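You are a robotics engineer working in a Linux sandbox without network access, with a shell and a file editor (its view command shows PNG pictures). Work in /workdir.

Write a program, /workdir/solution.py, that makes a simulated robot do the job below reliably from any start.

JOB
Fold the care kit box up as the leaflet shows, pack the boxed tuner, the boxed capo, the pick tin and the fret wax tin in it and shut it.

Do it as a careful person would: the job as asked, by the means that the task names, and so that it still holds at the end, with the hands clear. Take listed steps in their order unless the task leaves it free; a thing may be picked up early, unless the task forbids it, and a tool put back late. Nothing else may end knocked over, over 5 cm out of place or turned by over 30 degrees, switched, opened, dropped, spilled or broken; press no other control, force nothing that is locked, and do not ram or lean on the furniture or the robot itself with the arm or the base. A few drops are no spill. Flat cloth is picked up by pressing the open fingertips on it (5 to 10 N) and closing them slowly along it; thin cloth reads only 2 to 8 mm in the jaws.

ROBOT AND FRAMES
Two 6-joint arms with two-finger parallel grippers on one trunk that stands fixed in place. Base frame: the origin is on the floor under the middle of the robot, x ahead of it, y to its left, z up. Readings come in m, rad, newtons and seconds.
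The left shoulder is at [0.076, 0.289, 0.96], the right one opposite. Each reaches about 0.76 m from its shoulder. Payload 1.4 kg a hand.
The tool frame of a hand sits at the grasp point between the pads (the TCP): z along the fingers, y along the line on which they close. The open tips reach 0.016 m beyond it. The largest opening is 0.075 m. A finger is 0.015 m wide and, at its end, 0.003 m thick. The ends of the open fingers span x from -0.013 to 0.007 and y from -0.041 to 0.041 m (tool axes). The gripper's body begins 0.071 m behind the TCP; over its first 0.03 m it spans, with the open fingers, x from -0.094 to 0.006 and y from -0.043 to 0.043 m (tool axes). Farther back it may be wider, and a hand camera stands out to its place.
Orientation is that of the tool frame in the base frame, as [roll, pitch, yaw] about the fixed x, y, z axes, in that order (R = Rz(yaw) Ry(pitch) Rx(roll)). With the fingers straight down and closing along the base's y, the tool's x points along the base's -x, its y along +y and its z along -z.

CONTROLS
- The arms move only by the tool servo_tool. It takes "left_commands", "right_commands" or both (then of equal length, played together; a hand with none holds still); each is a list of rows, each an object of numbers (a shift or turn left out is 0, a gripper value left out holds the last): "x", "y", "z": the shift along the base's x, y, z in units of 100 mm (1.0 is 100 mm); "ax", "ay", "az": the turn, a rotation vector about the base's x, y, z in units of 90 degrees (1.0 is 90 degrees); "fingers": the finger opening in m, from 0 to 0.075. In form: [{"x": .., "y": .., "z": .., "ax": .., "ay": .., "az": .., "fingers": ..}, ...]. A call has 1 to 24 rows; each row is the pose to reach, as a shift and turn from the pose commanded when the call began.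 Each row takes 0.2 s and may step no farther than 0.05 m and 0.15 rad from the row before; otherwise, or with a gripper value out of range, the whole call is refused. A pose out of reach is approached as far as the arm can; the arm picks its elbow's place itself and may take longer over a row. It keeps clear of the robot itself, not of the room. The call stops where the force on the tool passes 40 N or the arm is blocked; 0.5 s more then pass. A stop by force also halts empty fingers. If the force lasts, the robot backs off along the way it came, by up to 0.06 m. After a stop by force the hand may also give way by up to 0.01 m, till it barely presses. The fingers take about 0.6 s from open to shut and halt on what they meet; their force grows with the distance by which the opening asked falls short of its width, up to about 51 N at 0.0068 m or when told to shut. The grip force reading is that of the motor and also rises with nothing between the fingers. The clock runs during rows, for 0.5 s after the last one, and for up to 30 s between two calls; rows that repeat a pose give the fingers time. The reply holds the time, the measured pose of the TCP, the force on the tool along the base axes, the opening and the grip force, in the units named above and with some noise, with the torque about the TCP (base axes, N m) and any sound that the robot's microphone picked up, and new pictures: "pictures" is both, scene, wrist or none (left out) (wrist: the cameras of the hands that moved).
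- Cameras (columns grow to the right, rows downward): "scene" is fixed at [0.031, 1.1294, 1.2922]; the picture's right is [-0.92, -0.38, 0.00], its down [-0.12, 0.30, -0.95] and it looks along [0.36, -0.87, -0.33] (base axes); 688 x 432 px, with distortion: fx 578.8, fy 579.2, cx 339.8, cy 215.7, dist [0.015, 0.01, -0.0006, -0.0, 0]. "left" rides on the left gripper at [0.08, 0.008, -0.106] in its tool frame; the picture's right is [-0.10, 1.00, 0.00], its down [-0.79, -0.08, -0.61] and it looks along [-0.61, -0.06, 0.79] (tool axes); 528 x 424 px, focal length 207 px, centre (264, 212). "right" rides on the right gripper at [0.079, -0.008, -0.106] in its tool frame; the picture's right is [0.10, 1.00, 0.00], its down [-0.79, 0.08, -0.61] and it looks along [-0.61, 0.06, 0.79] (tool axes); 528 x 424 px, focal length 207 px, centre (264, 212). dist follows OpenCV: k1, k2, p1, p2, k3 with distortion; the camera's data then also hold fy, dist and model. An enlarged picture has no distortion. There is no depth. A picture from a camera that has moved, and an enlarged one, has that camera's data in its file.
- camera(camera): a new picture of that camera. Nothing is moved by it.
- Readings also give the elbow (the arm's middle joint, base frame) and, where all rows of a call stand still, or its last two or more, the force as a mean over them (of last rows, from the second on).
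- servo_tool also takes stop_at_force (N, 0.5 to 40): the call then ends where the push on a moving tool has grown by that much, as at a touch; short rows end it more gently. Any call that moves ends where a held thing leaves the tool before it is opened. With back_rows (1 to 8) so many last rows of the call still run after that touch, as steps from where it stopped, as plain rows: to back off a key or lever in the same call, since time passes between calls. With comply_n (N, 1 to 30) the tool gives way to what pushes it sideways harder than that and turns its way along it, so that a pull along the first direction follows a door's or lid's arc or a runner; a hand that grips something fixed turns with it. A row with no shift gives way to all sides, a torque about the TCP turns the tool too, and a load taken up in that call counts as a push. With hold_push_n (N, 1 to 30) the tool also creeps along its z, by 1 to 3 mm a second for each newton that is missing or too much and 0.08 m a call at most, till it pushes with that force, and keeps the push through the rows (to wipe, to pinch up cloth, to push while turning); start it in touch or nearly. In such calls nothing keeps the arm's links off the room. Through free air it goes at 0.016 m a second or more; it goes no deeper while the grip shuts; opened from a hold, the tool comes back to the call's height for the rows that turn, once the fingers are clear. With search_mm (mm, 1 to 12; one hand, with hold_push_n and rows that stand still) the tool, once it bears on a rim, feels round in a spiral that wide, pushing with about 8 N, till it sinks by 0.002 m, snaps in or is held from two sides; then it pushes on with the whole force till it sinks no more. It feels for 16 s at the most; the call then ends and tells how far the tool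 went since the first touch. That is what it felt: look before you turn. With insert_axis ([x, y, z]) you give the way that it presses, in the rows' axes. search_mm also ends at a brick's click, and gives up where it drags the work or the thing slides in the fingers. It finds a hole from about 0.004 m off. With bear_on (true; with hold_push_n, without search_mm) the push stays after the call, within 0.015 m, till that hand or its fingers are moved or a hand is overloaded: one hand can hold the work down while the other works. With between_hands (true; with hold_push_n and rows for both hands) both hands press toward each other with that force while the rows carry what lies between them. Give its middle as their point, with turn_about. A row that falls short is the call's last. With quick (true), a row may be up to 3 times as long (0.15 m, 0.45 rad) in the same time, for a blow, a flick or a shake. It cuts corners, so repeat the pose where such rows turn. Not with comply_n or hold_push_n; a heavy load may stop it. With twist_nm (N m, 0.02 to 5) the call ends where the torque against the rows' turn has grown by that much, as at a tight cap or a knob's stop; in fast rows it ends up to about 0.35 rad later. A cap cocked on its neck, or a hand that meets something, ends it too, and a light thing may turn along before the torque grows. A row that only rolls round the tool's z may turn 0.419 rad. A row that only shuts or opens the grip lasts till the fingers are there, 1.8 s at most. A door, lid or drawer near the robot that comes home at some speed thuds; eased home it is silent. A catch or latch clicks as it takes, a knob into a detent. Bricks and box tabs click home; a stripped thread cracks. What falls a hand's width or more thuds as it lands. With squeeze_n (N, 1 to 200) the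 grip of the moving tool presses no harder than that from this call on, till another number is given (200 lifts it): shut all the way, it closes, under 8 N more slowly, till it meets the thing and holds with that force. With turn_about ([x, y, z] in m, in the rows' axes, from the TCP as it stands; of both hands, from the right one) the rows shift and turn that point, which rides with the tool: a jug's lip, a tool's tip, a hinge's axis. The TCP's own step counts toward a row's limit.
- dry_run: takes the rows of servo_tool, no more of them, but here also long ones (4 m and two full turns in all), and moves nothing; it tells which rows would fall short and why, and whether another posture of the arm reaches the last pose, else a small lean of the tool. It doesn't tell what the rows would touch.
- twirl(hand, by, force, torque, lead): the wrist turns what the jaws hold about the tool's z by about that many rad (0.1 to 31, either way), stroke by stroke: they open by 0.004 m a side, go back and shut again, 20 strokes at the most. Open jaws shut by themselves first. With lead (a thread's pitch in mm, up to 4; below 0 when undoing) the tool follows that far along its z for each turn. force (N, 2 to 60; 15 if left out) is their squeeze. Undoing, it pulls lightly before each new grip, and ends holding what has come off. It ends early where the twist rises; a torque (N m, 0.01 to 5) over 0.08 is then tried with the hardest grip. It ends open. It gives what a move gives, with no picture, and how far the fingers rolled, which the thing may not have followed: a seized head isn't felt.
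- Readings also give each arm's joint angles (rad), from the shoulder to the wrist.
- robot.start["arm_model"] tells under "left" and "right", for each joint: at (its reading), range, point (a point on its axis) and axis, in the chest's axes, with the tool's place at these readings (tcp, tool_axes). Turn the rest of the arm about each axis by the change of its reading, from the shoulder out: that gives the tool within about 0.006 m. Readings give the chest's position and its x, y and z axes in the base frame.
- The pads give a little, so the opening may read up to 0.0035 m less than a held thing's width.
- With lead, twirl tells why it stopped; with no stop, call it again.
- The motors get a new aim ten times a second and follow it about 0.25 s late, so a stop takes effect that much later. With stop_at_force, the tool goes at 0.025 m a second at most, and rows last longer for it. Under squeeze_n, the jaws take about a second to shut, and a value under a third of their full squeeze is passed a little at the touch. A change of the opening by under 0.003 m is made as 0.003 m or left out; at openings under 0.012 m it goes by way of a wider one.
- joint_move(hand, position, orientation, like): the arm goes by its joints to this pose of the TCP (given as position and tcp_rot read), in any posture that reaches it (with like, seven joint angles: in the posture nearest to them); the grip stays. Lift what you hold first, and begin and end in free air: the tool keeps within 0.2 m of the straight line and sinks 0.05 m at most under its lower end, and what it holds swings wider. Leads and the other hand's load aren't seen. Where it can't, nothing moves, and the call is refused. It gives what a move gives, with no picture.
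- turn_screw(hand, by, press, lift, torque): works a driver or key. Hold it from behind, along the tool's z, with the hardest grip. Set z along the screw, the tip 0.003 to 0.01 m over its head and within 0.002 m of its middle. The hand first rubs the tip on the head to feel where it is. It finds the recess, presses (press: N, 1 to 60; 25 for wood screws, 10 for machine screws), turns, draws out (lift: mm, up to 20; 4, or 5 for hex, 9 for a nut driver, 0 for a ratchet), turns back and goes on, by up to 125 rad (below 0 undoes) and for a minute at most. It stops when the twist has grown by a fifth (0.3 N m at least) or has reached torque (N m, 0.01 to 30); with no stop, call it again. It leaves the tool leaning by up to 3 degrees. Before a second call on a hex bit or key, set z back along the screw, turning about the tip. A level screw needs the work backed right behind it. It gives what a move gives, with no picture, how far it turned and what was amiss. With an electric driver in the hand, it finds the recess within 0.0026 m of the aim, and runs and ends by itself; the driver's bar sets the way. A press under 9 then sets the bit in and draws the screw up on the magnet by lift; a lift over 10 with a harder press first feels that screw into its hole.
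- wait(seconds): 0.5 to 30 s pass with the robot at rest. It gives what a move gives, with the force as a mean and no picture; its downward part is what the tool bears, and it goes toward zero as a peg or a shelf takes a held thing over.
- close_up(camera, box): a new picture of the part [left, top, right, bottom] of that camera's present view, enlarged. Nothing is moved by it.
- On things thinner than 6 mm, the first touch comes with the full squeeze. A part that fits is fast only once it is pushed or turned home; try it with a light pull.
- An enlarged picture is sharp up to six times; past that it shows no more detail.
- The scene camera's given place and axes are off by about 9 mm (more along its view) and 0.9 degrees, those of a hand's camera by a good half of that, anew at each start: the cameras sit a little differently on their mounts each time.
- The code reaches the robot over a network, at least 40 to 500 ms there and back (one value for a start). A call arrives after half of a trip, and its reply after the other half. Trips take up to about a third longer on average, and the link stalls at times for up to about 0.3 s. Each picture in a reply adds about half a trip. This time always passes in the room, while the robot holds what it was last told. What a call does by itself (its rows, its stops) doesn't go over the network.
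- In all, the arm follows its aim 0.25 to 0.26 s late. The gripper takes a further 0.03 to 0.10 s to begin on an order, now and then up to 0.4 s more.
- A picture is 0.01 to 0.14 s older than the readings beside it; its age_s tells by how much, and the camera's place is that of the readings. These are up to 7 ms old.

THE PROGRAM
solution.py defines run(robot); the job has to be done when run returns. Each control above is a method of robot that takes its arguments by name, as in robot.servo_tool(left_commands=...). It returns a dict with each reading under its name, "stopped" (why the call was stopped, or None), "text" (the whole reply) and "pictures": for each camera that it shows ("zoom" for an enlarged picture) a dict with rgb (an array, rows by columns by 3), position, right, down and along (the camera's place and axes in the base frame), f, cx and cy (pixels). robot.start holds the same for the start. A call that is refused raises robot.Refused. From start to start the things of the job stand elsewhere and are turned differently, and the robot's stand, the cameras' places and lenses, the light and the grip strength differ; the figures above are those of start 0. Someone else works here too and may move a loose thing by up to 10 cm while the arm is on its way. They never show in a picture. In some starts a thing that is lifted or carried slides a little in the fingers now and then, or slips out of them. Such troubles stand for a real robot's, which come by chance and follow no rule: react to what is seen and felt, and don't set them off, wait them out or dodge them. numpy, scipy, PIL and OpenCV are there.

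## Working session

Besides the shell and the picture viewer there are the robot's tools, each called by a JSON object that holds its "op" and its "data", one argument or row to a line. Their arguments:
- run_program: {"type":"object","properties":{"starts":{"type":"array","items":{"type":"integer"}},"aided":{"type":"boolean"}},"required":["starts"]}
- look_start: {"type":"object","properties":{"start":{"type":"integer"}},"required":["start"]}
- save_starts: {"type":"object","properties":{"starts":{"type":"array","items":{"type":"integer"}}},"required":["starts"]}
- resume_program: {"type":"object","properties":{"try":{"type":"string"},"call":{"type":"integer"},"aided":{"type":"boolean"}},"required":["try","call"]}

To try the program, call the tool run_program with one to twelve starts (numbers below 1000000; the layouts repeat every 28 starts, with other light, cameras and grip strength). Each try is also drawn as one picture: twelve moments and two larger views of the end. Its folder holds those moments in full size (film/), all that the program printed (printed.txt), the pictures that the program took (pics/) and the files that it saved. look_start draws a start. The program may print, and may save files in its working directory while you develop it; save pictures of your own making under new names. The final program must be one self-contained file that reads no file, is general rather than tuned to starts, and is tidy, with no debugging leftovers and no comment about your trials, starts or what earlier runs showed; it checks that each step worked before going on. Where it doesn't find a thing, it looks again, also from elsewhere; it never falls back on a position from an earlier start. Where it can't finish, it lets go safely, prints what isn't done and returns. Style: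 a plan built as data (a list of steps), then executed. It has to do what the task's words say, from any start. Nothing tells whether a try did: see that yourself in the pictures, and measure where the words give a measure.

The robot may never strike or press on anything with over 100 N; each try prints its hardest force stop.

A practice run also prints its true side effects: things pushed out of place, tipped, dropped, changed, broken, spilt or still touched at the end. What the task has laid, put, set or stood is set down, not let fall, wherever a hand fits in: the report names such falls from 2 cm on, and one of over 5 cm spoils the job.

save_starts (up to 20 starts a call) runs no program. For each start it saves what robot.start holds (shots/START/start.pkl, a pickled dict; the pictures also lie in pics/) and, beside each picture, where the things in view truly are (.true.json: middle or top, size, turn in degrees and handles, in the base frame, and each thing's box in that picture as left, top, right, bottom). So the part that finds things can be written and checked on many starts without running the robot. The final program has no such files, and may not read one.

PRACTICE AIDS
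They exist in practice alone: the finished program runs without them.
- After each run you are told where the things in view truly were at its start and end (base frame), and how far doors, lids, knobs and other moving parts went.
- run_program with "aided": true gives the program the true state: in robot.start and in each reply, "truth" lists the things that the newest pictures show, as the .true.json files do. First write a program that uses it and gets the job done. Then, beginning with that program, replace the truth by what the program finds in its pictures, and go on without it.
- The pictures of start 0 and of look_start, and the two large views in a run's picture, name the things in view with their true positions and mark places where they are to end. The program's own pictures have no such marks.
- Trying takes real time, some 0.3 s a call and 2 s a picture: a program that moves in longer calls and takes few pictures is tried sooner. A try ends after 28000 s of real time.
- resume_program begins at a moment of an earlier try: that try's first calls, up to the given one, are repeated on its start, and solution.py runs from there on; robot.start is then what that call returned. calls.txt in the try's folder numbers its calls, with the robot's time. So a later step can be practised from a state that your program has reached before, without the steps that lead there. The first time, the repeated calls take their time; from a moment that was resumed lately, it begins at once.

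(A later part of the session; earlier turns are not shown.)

```bash
cd /workdir && cat src/e_job.py
```

```text
class Job:
    """What is known of the table, and the moves and looks that all steps share."""
    def __init__(self,robot):
        self.rig=Rig(robot); self.goods=make_goods(); self.angles=dict.fromkeys(PANELS,0.0)
        self.board=None; self.load=None; self.sights={}; self.pictures=[]; self.expect(); self.put_box(0.43,0.08,0)
    def put_box(self,x,y,yaw): self.place,self.R,self.t=vec(x,y,yaw),turn(Z,yaw),vec(x,y,BOARD_Z+HALF)
    def expect(self,names=(),*shapes):
        """Notes that these panels are about to move, and the shapes they may end in, the likeliest first."""
        self.doubt=names,shapes or({},); self.angles.update(self.doubt[1][0])
    def at(self,x,y,z=0):
        """A point given in mm from the middle of the box's floor."""
        return self.t+self.R@vec(x,y,z)/1000+Z*HALF
    def axes(self,yaw,lean_x=0,lean_y=0): return self.R@hand_axes(yaw,lean_x,lean_y)
    def frames(self,**angles): return panel_frames(self.R,self.t,{**self.angles,**angles})
    def swing(self,name,along,**angles): return Swing(self.frames(**angles),name,along)
    def lying(self,but=None): return [good for good in self.goods.values() if good.p is not None and good is not but]
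    def slack(self,balls,margin,but=None):
        """How far an arm stays from its limits, the platform, the leaflet and the goods; it is usable above zero."""
        gaps=[(margin-0.12)/10,platform_gap(balls)-0.028]+[good.gap(balls)-0.002 for good in self.lying(but)]
        return min(gaps+[self.board.leaflet_gap(balls)-0.005] if self.board else gaps)
    def reaches(self,h,*goals,but=None): return all(self.slack(*arm_balls(h,goal),but)>0 for goal in goals)
    def route(self,h,goal):
        """The lowest way up, across and down to a goal that keeps clear of everything, or else the one that does so best."""
        here=self.rig.goal[h].eased(); frames=self.frames(); other=arm_balls(OTHER[h],self.rig.goal[OTHER[h]])[0]; routes=[]
        def room(g,across):
            balls,margin=arm_balls(h,g); gaps=[(margin-0.03)/5,platform_gap(balls)-0.024,ball_gap(balls,other)-0.029]
            if across:
                if self.load and self.load.hand==h: balls=np.r_[balls,np.c_[g.p+self.load.solid@g.R.T,np.zeros(len(self.load.solid))]]
                gaps+=[card_gap(balls,frames)-0.014,np.min(balls[:,2]-balls[:,3])-BOARD_Z-0.015,self.slack(balls,1)+0.004]+[good.gap(balls)-0.012 for good in self.lying()]
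            return min(gaps)
        for high in(0.8,0.83,0.86,0.9,0.95,1.0):
            a,b=lifted(h,here,high),lifted(h,goal,high); shares=np.linspace(0,1,int(a.gap(b)[0]/0.02+a.gap(b)[1]/0.1)+2)
            ends=min(room(a,True),room(b,True),room(here.toward(a,0.5),False),room(goal.toward(b,0.5),False))
            for path in[joint_path(h,a,b,0.06)]+[[a.toward(b,u).shifted(-X*bow*sin(180*u)) for u in shares] for bow in(0,0.08)]:
                across=[lifted(h,g,high) for g in path]; least=min(ends,*(room(g,True) for g in across if ends>-0.01),1)
                routes.append((least,[a,a]+across[2:-1:3]+[b,b,goal]))
                if least>0: return routes[-1]
        return max(routes,key=lambda route:route[0])
    def travel(self,h,goal,look=False):
        room,path=self.route(h,goal)
        if room<-0.003 and goal.gap(parked(h))[0]>0.01 and not self.load:
            self.park(h); room,path=self.route(h,goal)
        if room<-0.01: raise Trouble(f'the {h} hand has no clear way')
        self.rig.move(**{h:path},step=0.04,look=look)
    def park(self,*hands):
        for h in hands:
            if self.rig.goal[h].gap(parked(h))[0]>0.01: self.travel(h,parked(h))
    def view_from(self,h,goal):
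        """Takes a picture from a goal, with the other hand out of the way."""
        self.park(OTHER[h]); self.travel(h,goal); self.rig.move(**{h:goal},look=True)
        return self.rig.view(h)
    def vantages(self,target,distance):
        """Hands and goals from which a point shows ahead of the open fingers, with what it costs to go there."""
        frames=self.frames()
        for h,s in SIDE.items():
            for yaw in range(-135,136,45):
                for lean_x,lean_y in((0,0),(-22,0),(22,0),(0,25),(0,-22),(-20,22),(-35,0)):
                    R=hand_axes(yaw,lean_x,s*lean_y); goal=Goal(target-R[:,2]*distance,R,OPEN); balls,margin=arm_balls(h,goal)
                    if self.slack(balls,margin)>0.003 and card_gap(balls,frames)>0.025:
                        yield np.hypot(lean_x,lean_y)/40+goal.gap(parked(h))[0]*3+abs(yaw)/150,h,goal
    def outlooks(self,names,distance):
        """Hands and goals for looking at the box, first those from which the angles of these panels show best."""
        frames=self.frames(); middles=[t+R@PANELS[name].outline.mean(0) for name,(R,t) in frames.items() if name in names]
        turned=[(name,self.frames(**{name:self.angles[name]+5})) for name in names]; found=[]
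        for cost,h,goal in self.vantages(np.mean(middles or [self.at(0,-30,20)],0),distance):
            mount,mask=self.sights[h]; camera=mount.carried(goal.p,goal.R); edges=card_edges(camera,frames,mask,self.board)
            shows=[np.sum(np.minimum(np.abs(edges.misses(camera,other))/4,1)*(1+edges.on_board)) for name,other in turned]
            found.append((np.sum(np.sqrt(shows))/max(1,len(names))*2+np.sqrt(np.sum(0.2+edges.on_board))-cost,h,goal,camera.t))
        taken=[]
        for _,h,goal,eye in sorted(found,key=lambda f:-f[0]):
            if all(np.linalg.norm(eye-before)>0.1 for before in taken):
                taken.append(eye)
                yield h,goal
    def card_fit(self,views): return CardFit(views,self.board,[good.points() for good in self.lying()],self.place,self.angles)
    def measure(self,views):
        """Fits the box's place and the angles that are in doubt to pictures; tells whether the box shows."""
        names,guesses=self.doubt
        fixed=[name for name in PANELS if not any(name in family(other) for other in names)]; fits,results=[],[]
        for spans in((),(0.03,),(0.12,0.03)):
            fit=self.card_fit(views)
            for span in spans: fit.search(fixed,span)
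            fit.refine(fixed,[],0.008,(10,6,4,3)); fits.append(fit); fit=max(fits,key=lambda f:f.quality(fixed))
            if spans and fit.quality(fixed)>0.77: break
        placed_well=fit.quality(fixed)>0.55
        for guess in guesses:
            fit.angles={**self.angles,**guess}
            for name in names*(1+(len(names)>1)): fit.scan(name,100 if len(guesses)==1 else 20)
            results.append((fit.score(PANELS),fit.angles))
        fit.angles=max(results,key=lambda result:result[0])[1]
        loose=[name for name in PANELS if name in names or fit.angles[name]>8]; fit.refine(PANELS,loose,0.003,(3,2))
        if placed_well and fit.quality(PANELS)<0.73:
            for name in loose*2: fit.scan(name,30)
        if fit.quality(PANELS)<0.69: return False
        self.put_box(*fit.place); self.angles={**fit.angles,**LOCKED} if fit.angles['W']>78 else fit.angles; self.expect()
        return True
    def inspect(self):
        """Looks at the box from two sides, and from others if need be, for its place and the angles that are in doubt."""
        names=self.doubt[0]
        for distance in(0.1 if names else 0.15,0.21):
            views=[]
            for h,goal in itertools.islice(self.outlooks(names,distance),3):
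                views.append(self.view_from(h,goal))
                if len(views)>1 and self.measure(views[-2:]): return
        raise Trouble('the box does not show')
    def confirm(self,h):
        """Makes sure by the hand's picture that the box is still in its place, and corrects that place."""
        fit=self.card_fit([self.rig.view(h)]); fit.refine(PANELS,[],0.003,(6,4,3)); support=fit.support(PANELS)
        if len(support)<40: return
        if support.mean()<0.55: raise Trouble('the box is not where it was')
        self.put_box(*fit.place)
    def spot(self,view,good,near=None):
        """Finds a good in a picture, if near is given only close to that point; tells whether it shows."""
        hidden=view.hidden(4); frames=self.frames()
        for name,(R,t) in frames.items():
            if self.angles[name]>30 and near is not None and card_depth(view.camera(),{name:(R,t)},view.camera().pixels(near+good.solid)).min()<view.camera().local(near)[2]:
                view.camera().fill_hull(hidden,PANELS[name].outline@R.T+t)
        found=[f for f in find_good(good,view,self.board,hidden) if f[0]<2.7 and (near is None or np.linalg.norm(f[1]-near)<0.13)]
        if found: _,good.p,good.R=min(found,key=lambda f:f[0])
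        return bool(found)
    def glance(self,target,distance,tried):
        """A picture of a point from the nearest vantage that is unlike those tried."""
        for _,h,goal in sorted(self.vantages(target,distance),key=lambda v:v[0]):
            if all(goal.gap(before)[0]>0.08 or goal.gap(before)[1]>1.2 for before in tried):
                tried.append(goal)
                return self.view_from(h,goal)
        return None
    def seek(self,good):
        """Looks for a good where it was last seen, and then all over the table."""
        spots=[self.board.t+self.board.R@vec(x,y,BOARD_Z) for y in(0.34,-0.34,0.1,-0.1) for x in(-0.07,0.07)]; tried=[]
        last,good.p=good.p,None
        if last is not None: spots=[last]*2+sorted(spots,key=lambda spot:np.linalg.norm(spot-last))
        for target in spots+[self.at(0,0)]+spots:
            view=self.glance(target,0.17,tried)
            if view and self.spot(view,good): return
        raise Trouble(f'the {good.name} does not show')
def parked(h): return Goal((0.34,0.42*SIDE[h],0.95),DOWN,OPEN)
def find_blank(job):
    """Finds the flat blank and learns from pictures of it how the arms and their cameras truly stand."""
    rig=job.rig; job.board=None; job.sights={}; shots=[]
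    for arm in rig.arms.values(): arm.x=Arm.PRIOR.copy()
    def views():
        yield [rig.view(h) for h in SIDE]
        for y in(0.1,-0.05,0.25): yield [job.view_from('left' if y>0 else 'right',Goal((0.34,y,1.0),DOWN,OPEN))]
    for pictures in views():
        score,place=max(best_place([view],[flat_outline()],(0.44,0.08,0),(0.2,0.32,27),(0.008,0.008,4.5),0.01) for view in pictures)
        if score>0.08: break
    else: raise Trouble('the blank does not show')
    job.put_box(*place)
    for h,s in SIDE.items():
        job.park(OTHER[h]); count=len(shots)
        for x,y,z,yaw,lean_x,lean_y in((0,0.05,0.92,0,0,0),(-0.02,-0.03,0.85,40,-20,-15),(0,0.13,0.85,0,-10,30),(-0.09,0.05,0.84,-70,15,10),(0.08,0,0.84,-90,-28,0),(0,0,0.87,-100,-5,20)):
            wish=Goal((place[0]+x,place[1]-0.04+s*y,z),hand_axes(s*yaw,lean_x,s*lean_y),OPEN)
            goals=(wish.toward(wish.but(p=vec(0.38,0.2*s,z)),u) for u in np.linspace(0,1,21))
            for goal in itertools.islice((g for g in goals if job.reaches(h,g)),1):
                rig.move(**{h:goal},step=0.045,hold=2,look=True); view=rig.view(h); edges=align(view,job.frames())
                if edges: shots.append((view,edges,view.finger_edges()))
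        if len(shots)<count+4: raise Trouble(f'the {h} camera does not show the blank well')
    place,miss=calibrate(rig.arms,shots,place); job.put_box(*place)
    for h in SIDE: rig.goal[h]=Goal(*rig.pose(h),OPEN); rig.trim[h]=np.zeros(6)
    job.pictures=[view for view,_,_ in shots]
    for view in job.pictures:
        view.other=(vec(0,0,5),DOWN,OPEN); job.sights[view.arm.h]=(view.on_tool(),view.hidden(6))
    job.inspect()
    return miss<0.5 and np.all(np.abs(job.place-place)<(0.004,0.004,1.5))
def find_goods(job):
    """Finds the packing board and the four goods."""
    views=[job.glance(vec(job.t[0]-0.02,job.t[1]-0.06+y,BOARD_Z),0.22,[]) for y in(-0.32,0.32)]; views=[view for view in views if view]
    board,score=search_board(job.pictures[::2]+views*2,job.t[:2]-(0,0.05))
    if score<0.02: return False
    job.board=board
    for good in job.goods.values():
        if not any(job.spot(view,good) for view in views): job.seek(good)
    return True
```

```bash
cd /workdir && cat src/f_fold.py
```

```text
Flap=namedtuple('Flap','width inner crease alongs spots top rest')
SIDE_ALONGS=[('left',35),('right',-35)]
WING_ALONGS=[('right',-215),('left',-200)]
FLAPS={'N':Flap(0.048,0.021,0.147,SIDE_ALONGS,[('base',x,y) for x in(45,25,0) for y in(-50,50)],133,78),
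       'F':Flap(0.048,0.021,0.147,SIDE_ALONGS,[('base',x,y) for x in(-55,-30,0) for y in(-50,50)],133,78),
       'I':Flap(0.0454,0.015,0.16,[('left',-22),('left',22)],[],0,0),
       'NW':Flap(0.04,0.025,0.13,WING_ALONGS,[('L',30,-140),('L',0,-140),('B',0,-115)],156,93),
       'FW':Flap(0.04,0.025,0.13,WING_ALONGS,[('L',-30,-140),('L',0,-140),('B',0,-115)],156,93),
       'LF':Flap(0.04,0.025,0.155,[('right',-10),('right',15)],[('L',0,-150),('L',0,-135)],106,63)}
DWELL=8
STARTED=17
Work=namedtuple('Work','cost hand goals how')
def cheapest(job,works):
    """The cheapest of the ways to work that its hand can reach."""
    for work in sorted(works,key=lambda w:w.cost):
        if job.reaches(work.hand,*work.goals): return work
    raise Trouble('it is out of reach')
def holds(job,h,spots,shapes):
    """Ways for a fingertip to press on one of the spots while the card takes these shapes: cost, goal and the arm's balls."""
    s=SIDE[h]; found=[]
    for rank,(name,x,y) in enumerate(spots):
        R,t=job.frames()[name]; point=t+R@vec(x/1000,y/1000,HALF)
        for yaw,lean_x,lean_y in corners((-90,-45,0,45,90),(-20,0,15),(0,15,30,42)):
            goal=tip_goal(point,job.axes(-s*yaw,lean_x,s*lean_y)); balls,margin=arm_balls(h,goal)
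            if job.slack(balls,margin)>0 and job.reaches(h,goal.raised(0.05)):
                room=min(card_gap(balls[balls[:,2]>point[2]+0.008],frames) for frames in shapes)
                if room>0.004: found.append((rank*4+np.hypot(lean_x,lean_y)/3-min(room,0.012)*1000,goal,balls))
    return sorted(found,key=lambda hold:hold[0])
def paired(job,works,spots,shapes):
    """The cheapest of the ways to work, with a hold for the other hand that keeps clear of it."""
    options={}; pairs=[]
    for work in sorted(works,key=lambda w:w.cost):
        h=work.hand
        if pairs and work.cost>min(pair[0] for pair in pairs)+12: break
        if not job.reaches(h,*work.goals): continue
        if h not in options: options[h]=holds(job,OTHER[h],spots,shapes)
        swept=np.concatenate([arm_balls(h,goal)[0] for goal in work.goals])
        pairs+=itertools.islice(((work.cost+cost,work,hold) for cost,hold,balls in options[h] if ball_gap(swept,balls)>0.033),1)
    if not pairs: raise Trouble('the two hands cannot reach it together')
    return min(pairs,key=lambda pair:pair[0])[1:]
def press(rig,h,goal,wanted):
    """Touches down on a goal and presses till the readings tell the wanted force; gives the push that this takes."""
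    push=wanted/2; rig.move(**{h:[goal.raised(-0.005),goal.but(force=-Z*push)]},step=0.008)
    for _ in range(2):
        if rig.force(h)<wanted-2: push+=(wanted-rig.force(h))*0.75; rig.move(**{h:goal.but(force=-Z*push)},step=0.008)
    return push
def bear_down(job,h,hold,wanted=27):
    job.travel(h,hold.raised(0.008)); press(job.rig,h,hold,wanted)
def approach(job,h,goal):
    """Takes a hand to a goal above the box, and makes sure from there that the box has stayed in its place."""
    job.park(OTHER[h]); job.travel(h,goal); job.rig.settle(h,look=True); job.confirm(h)
def stances(job,name,alongs):
    """Ways to stand with the jaws across a flap: cost, hand, place along the crease, the hand's axes and the outer finger."""
    for rank,(h,along) in enumerate(alongs):
        swing=job.swing(name,along)
        for finger in(1,-1):
            across=unit(swing.out*[1,1,0])*finger; upright=np.array([np.cross(across,-Z),across,-Z]).T
            for lean in(0,12,-12,22,-22,32,-32):
                R=turn(swing.out,lean)@upright
                yield rank*2+abs(lean)+np.linalg.norm(rotvec(R@DOWN))*3,h,along,R,finger
def station(job,name):
    """The box's place for work on its near side ('out', wholly on the board) or on its far side ('home', in reach)."""
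    board=job.board; x,y,_=board.local(vec(0.402,0.03,0)); y=np.clip(y,-0.06,0.18); x=np.clip(x,-0.115,0.015)
    if name=='out': x=max(x,-0.018)
    return vec(*(board.t+board.R@vec(x,y,0))[:2],board.yaw)
def slide(job,name):
    """Slides the box to a station under a fingertip of each hand."""
    rig=job.rig; x,y,yaw=target=station(job,name)
    def there(): return np.all(np.abs(job.place-target)<(0.009,0.015,2.5))
    if there(): return True
    shift,twist=vec(x,y,job.t[2])+X*0.006*np.tanh((x-job.t[0])/0.005),turn(Z,yaw-job.place[2]); paths={}
    def moved(goal): return goal.but(p=shift+twist@(goal.p-job.t),R=twist@goal.R)
    for h,spots in(('right',[('L',0,-200),('L',0,-170),('L',0,-140)]),('left',[('base',0,y) for y in(25,0,-25)])):
        others=[arm_balls(OTHER[h],path[1])[0] for path in paths.values()]
        works=[Work(cost,h,[moved(goal),moved(goal).raised(0.06)],goal) for cost,goal,balls in holds(job,h,spots,[job.frames()]) if all(ball_gap(balls,other)>0.035 for other in others)]
        a=cheapest(job,works).how; b=moved(a); pull=(b.p-a.p)*min(3/np.linalg.norm(b.p-a.p),300)
        paths[h]=[a.raised(0.008),a.raised(-0.005),a.but(force=-Z*9),a.but(force=pull-Z*9),b.but(force=pull-Z*9)]
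    approach(job,'left',paths['left'][0].raised(0.07)); job.travel('right',paths['right'][0]); job.travel('left',paths['left'][0])
    rig.move(**{h:path[1:] for h,path in paths.items()},step=0.01,hold=0)
    rig.follow(limit=32,loose=Z,**{h:path[-1] for h,path in paths.items()})
    rig.move(**{h:[Goal(*rig.pose(h),0).raised(height) for height in(0.004,0.06)] for h in paths},step=0.02)
    job.put_box(*target); job.inspect()
    return there()
def rock(job,name):
    """Lifts a low flap: one finger bears on the card, the other grips the flap's edge, and the hand rocks."""
    rig=job.rig; width,inner=FLAPS[name][:2]; rest=max(0,job.angles[name]); span=inner+width*cos(rest); wide=min(OPEN,span+0.009)
    def stand(along,R,finger,tilt,opening,push=0):
        swing=job.swing(name,along)
        return tip_goal(swing.origin-swing.out*inner+Z*HALF,turn(swing.axis,tilt)@R,opening,-finger,-Z*push)
    def clear(h,goal):
        balls=arm_balls(h,goal)[0]
        return card_gap(balls[balls[:,2]>BOARD_Z+0.03],job.frames())>-0.009
    works=[Work(cost-top*1.5,h,[stand(*how,-2.5,wide).raised(0.06),stand(*how,-2.5,wide),stand(*how,top,span-0.01)],(how,top))
           for cost,h,*how in stances(job,name,FLAPS[name].alongs) for top in vec(27,30,34)+5*(name=='I')]
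    _,h,goals,(how,top)=cheapest(job,[work for work in works if all(clear(work.hand,goal) for goal in work.goals)])
    approach(job,h,goals[0]); approach(job,h,stand(*how,-2.5,wide).raised(0.01+width*sin(rest))); both=finger_end(how[1],0.025,-how[2]); path=[]
    job.expect((name,),{name:rest/2+20}); rig.move(**{h:stand(*how,-2.5,wide).raised(0.004)}); rig.settle(h); push=press(rig,h,stand(*how,-2.5,wide).but(at=both),29)
    rig.move(**{h:stand(*how,-2.5,span,push).but(at=both,opening=span-0.012)},squeeze=22,hold=3)
    for tilt in np.linspace(0,top,6)[1:]:
        rise=(width*sin(rest+3)+inner*sin(tilt))/width; gap=inner*cos(tilt)+width*np.sqrt(max(0,1-rise**2))-0.003
        path.append(stand(*how,tilt,gap,push).but(opening=gap-0.009))
    rig.move(**{h:path},hold=8); free=stand(*how,top,OPEN,push*0.7)
    rig.move(**{h:[free,free,free.raised(0.003),stand(*how,0,OPEN).raised(0.06)]},squeeze=200)
    job.inspect()
def pry(job,name):
    """Starts a flat flap on its crease, so that a finger can get at its edge."""
    if job.angles[name]<STARTED: rock(job,name)
    return job.angles[name]>=STARTED
def fold_over(job,name):
    """Pushes a started flap over its crease while the other hand holds the card down."""
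    rig=job.rig; width,_,crease,alongs,spots,top,wanted=FLAPS[name]; rest=job.angles[name]
    if rest>wanted-9: return True
    if rest<STARTED-4: return pry(job,name) and fold_over(job,name)
    def route(along,R,finger):
        swing=job.swing(name,along); R=turn(swing.axis,-7)@R; radius=width-0.012
        def on_edge(a):
            force=swing.way(a)*(0.019*crease*(a-rest/2)/width+0.3)-swing.ray(a)*np.interp(a,(35,60),(7,0))
            return tip_goal(swing.back(a,width)-Z*min(0.012,width*sin(rest)-0.002),R,0.06,finger,force)
        def on_face(a): return tip_goal(swing.back(a,radius),R,0.06,finger,swing.way(a)*(0.013*crease*a/radius)+swing.ray(a)*np.interp(a,(100,150),(0,3.5)))
        beside=on_edge(rest).eased().shifted(swing.out*0.012)
        return [beside.raised(0.035),beside]+[on_edge(a) for a in np.linspace(rest,85,8)]+[on_face(a) for a in np.linspace(95,top,6)]
    works=[Work(cost,h,[path[0].raised(0.03),path[1],path[9],path[-1]],how) for cost,h,*how in stances(job,name,alongs) for path in[route(*how)]]
    (_,h,goals,how),hold=paired(job,works,spots,[job.frames(**{name:a}) for a in(rest,90,top)])
    approach(job,h,goals[1].raised(0.045)); path=route(*how); bear_down(job,OTHER[h],hold); rig.move(**{h:path[0]},hold=0); rig.settle(h)
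    job.expect((name,),{name:wanted}); rig.move(**{h:path[1:10]},step=0.008,hold=0)
    if all(rig.follow(within=0.005,**{h:goal}) for goal in path[10:]): rig.wait(DWELL)
    rig.move(**{h:[goal.eased() for goal in path[:-8:-1]]+[path[-7].raised(0.04)]})
    job.park(OTHER[h]); job.inspect()
    if job.angles[name]<30: rock(job,name)
    return job.angles[name]>wanted-9
class Contact:
    """A spot on the card that a fingertip pushes one way with some force, and the card's shape at that moment."""
    def __init__(self,point,way,push,frames): self.point,self.way,self.push,self.frames=point,way,push,frames
    def leading(self,R,opening,finger,up=0.0):
        """The spot of the finger, so far above its end, that goes first; finger 0 stands for the closed pair."""
        u=np.tanh(5*self.way@R); back,thick=0.011+0.77*up,0.003+0.21*up
        return vec((0.005-back)/2+u[0]*(0.005+back)/2,finger*(opening+thick)/2+u[1]*thick*(1-abs(finger)/2),TIP-up)
    def goal(self,R,opening,finger):
        at=self.leading(R,opening,finger)
        return Goal(self.point-R@at,R,opening,self.way*self.push,at)
    def usable(self,job,h,name,R,opening,finger):
        """Whether the fingertip, and nothing else of the arm, would touch the card."""
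        if (self.leading(R,opening,finger)-self.leading(R,opening,finger,0.03))@(self.way@R)<-0.0015: return False
        balls,margin=arm_balls(h,self.goal(R,opening,finger)); n=len(FINGER)
        idle=np.delete(balls,np.arange(n*(finger<0),n*(1+(finger<=0))),0)
        return job.slack(balls,margin)>0 and card_gap(balls,self.frames,[name])>0.003 and card_gap(idle,{name:self.frames[name]})>0.005
def search_axes(h,usable,stages):
    """The cost and the hand's axes at each stage of a stroke, with the least leaning and turning; None if there are none."""
    grid=corners(np.arange(-135,136,22.5),(-30,-20,-10,0,10,20),SIDE[h]*vec(-10,0,10,20,30,40))
    axes=np.array([hand_axes(*g) for g in grid]); lean=np.hypot(grid[:,1],grid[:,2])/2/stages
    turns=np.degrees(np.arccos(np.clip((np.einsum('aij,bij->ab',axes,axes)-1)/2,-1,1)))
    queue=sorted((cost,(i,)) for i,cost in enumerate(lean)); seen=set()
    while queue:
        cost,route=heapq.heappop(queue); k,i=len(route)-1,route[-1]
        if (k,i) in seen: continue
        seen.add((k,i))
        if not usable(k,axes[i]): continue
        if k==stages-1: return cost,axes[list(route)]
        for j in np.flatnonzero(turns[i]<33):
            if (k+1,j) not in seen: heapq.heappush(queue,(cost+lean[j]+turns[i,j]**2/400,route+(j,)))
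    return None
def fold_ear(job,name):
    """Sweeps an ear round with a fingertip while the other hand holds the card down."""
    rig=job.rig; side=name[0]; rest=job.angles[name]; sx,sy=np.sign(PANELS[name].outline[0,:2]); radius,top=0.042,135
    if rest>68: return True
    def contact(a,off=0.0):
        frames=job.frames(**{name:a,side:np.interp(a,(60,130),(88,78))}); swing=Swing(frames,name,sx*104)
        return Contact(swing.back(a,radius)-swing.way(a)*off,swing.way(a),0 if off else 0.001*(a-rest)/radius+0.5,frames)
    def beside(R,opening,finger): return contact(rest,0.012+0.046*cos(job.angles[side])).goal(R,0.06*abs(finger),finger)
    keys=np.linspace(rest,top,6); contacts=[contact(a) for a in keys]; works=[]
    for h,how in itertools.product(SIDE,((0,0),(0.034,1),(0.034,-1))):
        found=search_axes(h,lambda k,R:contacts[k].usable(job,h,name,R,*how) and (k or job.reaches(h,beside(R,*how))),len(keys))
        if found:
            goals=[c.goal(R,*how) for c,R in zip(contacts,found[1])]
            works.append(Work((SIDE[h]!=sy)*10+found[0],h,[goals[0].raised(0.06),*goals],(found[1],*how)))
    spots=[('L',-20,-170),('L',-20,-240)] if sy>0 else [('W',-20,105),('L',-20,-250),('LF',-20,-290)]
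    (_,h,_,(axes,*how)),hold=paired(job,works,spots,[job.frames(**{name:a}) for a in(rest,90,top)])
    between=Slerp(keys,Rotation.from_matrix(axes))
    def goal(a,off=0.0): return contact(a,off).goal(between(a).as_matrix(),*how)
    approach(job,h,beside(axes[0],*how).raised(0.05)); bear_down(job,OTHER[h],hold)
    stroke=[beside(axes[0],*how),goal(rest,0.012)]+[goal(a) for a in np.linspace(rest,top,16)]
    job.expect((side,name),{name:82,side:70}); rig.move(**{h:stroke},step=0.012,hold=0); rig.wait(DWELL)
    back=[goal(a,0.006) for a in np.linspace(top,max(rest,top/2),5)]; rig.move(**{h:back+[back[-1].raised(0.07)]})
    job.park(OTHER[h]); job.inspect()
    return job.angles[name]>68
def set_upright(job,name):
    """Closes the jaws over a side wall, which stands it up straight."""
    rig=job.rig
    if job.angles[name]>76: return True
    def stand(along,R,opening,out=0.0):
        swing=job.swing(name,along)
        return tip_goal(swing.origin+swing.out*out+Z*0.012,turn(swing.axis,3)@R,opening)
    works=[Work(cost,h,[stand(*how,0.05,0.01).raised(0.06),stand(*how,0.05)],how) for cost,h,*how,_ in stances(job,name,[('left',15),('right',-15)])]
    _,h,goals,how=cheapest(job,[work for work in works if card_gap(arm_balls(work.hand,work.goals[1])[0],job.frames(),[name])>0.003])
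    approach(job,h,goals[0]); job.expect((name,),{name:79})
    rig.move(**{h:stand(*how,0.05,0.01)},step=0.02,hold=0); rig.move(**{h:[stand(*how,0.03)]+[stand(*how,0.004)]*2},squeeze=22,hold=3); rig.wait(DWELL)
    rig.move(**{h:[stand(*how,0.04)]*3+[stand(*how,0.04).raised(0.08)]},squeeze=200)
    job.inspect()
    return job.angles[name]>73
CURL=[(0,12,12,5,36),(0,18,18,4,28),(2,22,30,4,22),(4,23,44,4,20)]
RISE=[(6,23,58,4,20),(22,23,56,4,19),(40,22,54,3,15),(58,22,52,3,10),(72,22,55,3,6),(74,23,68,4,3),(76,23,84,5,0)]
TUCK=[(82,12,97,5,-6),(87,12,99,5,-10),(90,12,104,5,-12),(91,12,117,5,-14),(91,12,120,5,-20,-25),(91,12,120,5,-25,-48),
      *((91,12,120,5,-28,-68,0.013*k) for k in range(6)),(91,12,122,5,-28,-58,0.065),(91,12,129,5,-28,-60,0.065)]
LOCK=[(79,56,-61,3.7,4),(79,54,-62,3.7,7),(79,54,-65,3,12),(78,54,-69,2,16),(77,53,-73,1,19),(76,52,-77,0,22),(74,50,-81,0,25),(73,49,-85,0,29),(72,48,-88,0,34),(72,48,-88,0,39),(72,48,-88,0,44)]
def roll_front(job):
    """Rolls the front wall up and over the ears with one finger; the other finger then presses its tabs home."""
    rig=job.rig; h='left'; ahead=job.R[:,1]; now=[job.angles[name] for name in'WTI']; sides={name:job.angles[name] for name in('F','N','FF','NF')}
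    if now[0]>78: return True
    def on_inner(wall,top,inner,push,lean,yaw=0,opening=0.0):
        """The leading finger on the inner wall's back at these angles."""
        swing=job.swing('I',-20,W=wall,T=top,I=inner); slope=wall+top+inner
        point=swing.back(inner,0.0454)-swing.ray(inner+max(0,72-slope))*0.012; point[2]=max(point[2],BOARD_Z+0.007)
        R=turn(Z,yaw)@job.axes(0,0,lean); at=vec(0.005,-opening/2-0.003*(slope<190),TIP)
        return Goal(point-R@at,R,opening,swing.way(inner+max(0,55-slope))*push,at)
    def on_top(y,z,yaw,out,down):
        """The other finger on the wall's top."""
        R=turn(Z,yaw)@job.axes(0,0,-28); at=vec(-0.003,0.0325,TIP)
        return Goal(job.at(37,y,z)-R@at,R,0.065,ahead*out-Z*down,at)
    def strokes():
        curl=[on_inner(0,0,0,0,40).shifted(ahead*d) for d in(0.014,-0.008)]+[on_inner(*key) for key in CURL]
        if sum(now)>50: curl=[on_inner(*now,0,15).shifted(-job.swing('I',0).way(now[2])*d) for d in(0.02,0)]
        rise=[on_inner(*np.maximum(key[:3],now),*key[3:]) for key in RISE if key[0]>now[0]]
        return curl,rise,[on_inner(*key) for key in TUCK],[on_top(*key) for key in LOCK]
    curl,rise,tuck,lock=strokes()
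    hold=paired(job,[Work(0,h,[curl[0].raised(0.05),curl[0],*rise],None)],[('base',x,y) for y in(-20,-35,-50) for x in(0,20,-20)],[job.frames()])[1]
    later=paired(job,[Work(0,h,[*tuck,lock[-1]],None)],[('L',-20,-170),('L',-20,-240)],[job.frames()])[1]
    approach(job,h,curl[0].raised(0.05)); curl,rise,tuck,lock=strokes(); bear_down(job,'right',hold)
    sprung=[dict(zip('WTI',angles),**sides) for angles in((52,30,80),(46,1,72),(20,30,80),(20,5,45),now)]
    job.expect(('W','I'),*sprung,LOCKED); rig.move(left=curl,step=0.01,hold=0); rising=all(rig.follow(left=goal) for goal in rise)
    rig.move(right=hold.backed(0.09)); bear_down(job,'right',later,20); rig.heard=''
    if rising and all(rig.follow(left=goal,limit=27) for goal in tuck):
        for goal in lock:
            if not rig.follow(left=goal,limit=36,loose=Z) or rig.heard.count('click')>1 or rig.tip(h,1)[2]<job.t[2]+0.041: break
        rig.wait(2); rig.move(left=[goal.raised(0.004) for goal in tuck[:-3:-1]],step=0.008,hold=0)
    rig.move(left=rig.goal[h].raised(0.07),step=0.02)
    if 'click' in rig.heard: job.expect(('W','I'),LOCKED,*sprung)
    job.park('right'); job.inspect()
    return job.angles['W']>78
def start_back(job):
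    """Pinches a wing lightly and lifts the lid by it, which breaks the back wall's crease."""
    rig=job.rig; h='right'; top=55; rest=job.angles['B']
    if rest>14: return True
    def pinch(name,finger,lean,back,opening=0.0):
        R,t=job.frames(B=back)[name]; outward=PANELS[name].outward; point=t+R@(outward*0.11+vec(0,-0.232,0))
        across=R[:,2]*finger*outward[0]; fingers=turn(job.R[:,0],-lean-back*0.55)@-Z; fingers=unit(fingers-across*(fingers@across))
        return Goal(point-fingers*0.004,np.array([np.cross(across,fingers),across,fingers]).T,opening)
    works=[Work(abs(how[2]+10)+(how[0]=='FW')*3,h,[pinch(*how,rest,0.03).backed(0.05),pinch(*how,rest,0.03),pinch(*how,top,0.03)],how) for how in itertools.product(('NW','FW'),(1,-1),(-10,-20,0))]
    works=[work for work in works if all(card_gap(arm_balls(h,goal)[0],job.frames(B=a),[work.how[0]])>0.003 for goal,a in zip(work.goals[1:],(rest,top)))]
    (_,_,goals,how),hold=paired(job,works,[('base',0,-10),('base',0,20)],[job.frames()])
    approach(job,h,goals[0]); bear_down(job,'left',hold,15); job.expect(('B',),{'B':20})
    rig.move(right=pinch(*how,rest,0.03),step=0.02); rig.move(right=pinch(*how,rest),squeeze=8,hold=6)
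    rig.move(right=[pinch(*how,a) for a in np.linspace(rest,top,8)],step=0.02); rig.wait(DWELL)
    rig.move(right=[pinch(*how,a) for a in np.linspace(top,top*0.45,4)],step=0.02); free=pinch(*how,top*0.45,0.03)
    rig.move(right=[free]*4+[free.backed(0.06)],squeeze=200)
    job.park('left'); job.inspect()
    return job.angles['B']>14
def behind_lid(job,back,lid,push,radius=0.143):
    """The goal at which the right hand's closed fingers push the lid's outer face."""
    slope=back+lid; swing=job.swing('L',0,B=back,L=lid); lean=np.interp(slope,(25,60,90),(42,32,22))
    point=swing.back(lid,radius)-swing.ray(lid+max(0,100-lean-slope))*0.016; R=job.axes(0,0,-lean); at=vec(-0.003,0.003*(slope<170),TIP)
    return Goal(point-R@at,R,0.0,swing.way(lid)*push,at)
def raise_back(job):
    """Pushes the lid up from behind till the back wall stands, and lets it spring back half way."""
    rig=job.rig; back,lid=job.angles['B'],job.angles['L']
    if back>36: return True
    hold=paired(job,[Work(0,'right',[behind_lid(job,a,lid,0) for a in(back,60,90)],None)],[('base',0,-10),('base',0,20),('base',0,40)],[job.frames(B=a) for a in(back,92)])[1]
    approach(job,'right',behind_lid(job,back-8,lid,0).backed(0.045).raised(0.05)); bear_down(job,'left',hold,15); job.expect(('B',),{'B':45})
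    start=behind_lid(job,back-8,lid,0); path=[behind_lid(job,a,lid+8,1.5) for a in np.linspace(back,90,8)]
    rig.move(right=[start.backed(0.045),start]+path,step=0.02); rig.follow(right=path[-1]); rig.wait(DWELL)
    away=[behind_lid(job,a,lid,0) for a in np.linspace(90,42,5)]; rig.move(right=away+[away[-1].backed(0.06)],step=0.02)
    job.park('right','left'); job.inspect()
    return job.angles['B']>36
SHUT={'B':88,'L':93,'LF':87}
def shut(job):
    """Lowers the lid, bends its flap in behind the front wall and presses it home; a finger keeps the box from sliding."""
    rig=job.rig; back,lid,rest=(job.angles[name] for name in('B','L','LF')); ahead=job.R[:,1]
    def is_shut(): return job.angles['B']>82 and job.angles['B']+job.angles['L']>174
    if is_shut(): return True
    def stop(s,height,push=0.0,gap=0.0):
        R=job.axes(0,0,38*s); at=vec(-0.003,-s*0.003,TIP)
        return Goal(job.at(0,s*(78+gap),height)-R@at,R,0.0,-s*ahead*push,at)
    def astride(lid,lean,opening,down,push=0.0):
        R=job.axes(0,0,lean); at=vec(-0.003,-opening/2,TIP)
        return Goal(job.swing('L',0,B=90).back(lid,0.121)-R@at,R,opening,-Z*down-ahead*push,at)
    def cage(lid,flap):
        span=job.swing('L',0,B=90).back(lid,0.121)-job.swing('LF',0,B=90,L=lid).back(flap,0.024)
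        return astride(lid,np.degrees(np.arcsin(unit(span)[2])),np.linalg.norm(span),1.5,max(0,flap-rest)*0.1)
    approach(job,'left',stop(1,60,gap=25)); rig.move(left=[stop(1,22,gap=15),stop(1,22,gap=2)],step=0.02)
    keys=[(a,lid+4,1.5,0.143) for a in np.linspace(back,70,3) if lid<10]+[(80,12,2,0.12),(90,15,2,0.11),(90,30,2,0.1),(90,45,2,0.09),(90,58,2,0.085),(90,66,2,0.085)]
    start=behind_lid(job,back-8,lid,0,0.143 if lid<10 else 0.1); job.travel('right',start.backed(0.045).raised(0.05))
    sprung=[{'B':48,'L':30,'LF':rest},{'B':48,'L':54,'LF':65},{'B':81,'L':61,'LF':0},{'B':back,'L':lid,'LF':rest}]; job.expect(tuple(SHUT),*sprung,SHUT)
    rig.move(right=[start.backed(0.045),start]+[behind_lid(job,*k) for k in keys if k[0]+k[1]>back+lid],step=0.015)
    rig.follow(left=stop(1,22,1,gap=2),right=behind_lid(job,90,69,2,0.085)); job.expect(('L',),{'B':89,'L':68},{})
    beside=astride(69,20,0.065,0).shifted(Z*0.02+ahead*0.055)
    rig.move(left=[stop(1,22,gap=15).backed(0.05),beside],step=0.02,hold=2,look=True); job.measure([rig.view('left')]); job.expect(tuple(SHUT),SHUT,*sprung)
    rig.move(left=[astride(69,20,0.065,0).shifted(Z*0.02+ahead*0.005),astride(68,20,0.065,1)],step=0.01)
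    rig.move(right=[rig.goal['right'].backed(0.04),stop(-1,90,gap=30),stop(-1,38,gap=20),stop(-1,38,gap=3)],step=0.02); rig.follow(right=stop(-1,38,1))
    for key in((67,65),(66,80),(66,95),(66,108),(72,108),(78,104)):
        goal=cage(*key); rig.follow(left=goal,right=stop(-1,38,-goal.force@ahead))
    for key in((81,25),(85,8),(89,-8),(92,-10)): rig.follow(left=astride(*key,0.03,3),right=stop(-1,38,1))
    rig.wait(DWELL); rig.move(right=[stop(-1,38,gap=20),stop(-1,100,gap=30)],step=0.02)
    rig.move(left=[rig.goal['left'].raised(height) for height in(0.008,0.05)],step=0.01)
    job.park('right'); job.inspect()
    return is_shut()
```

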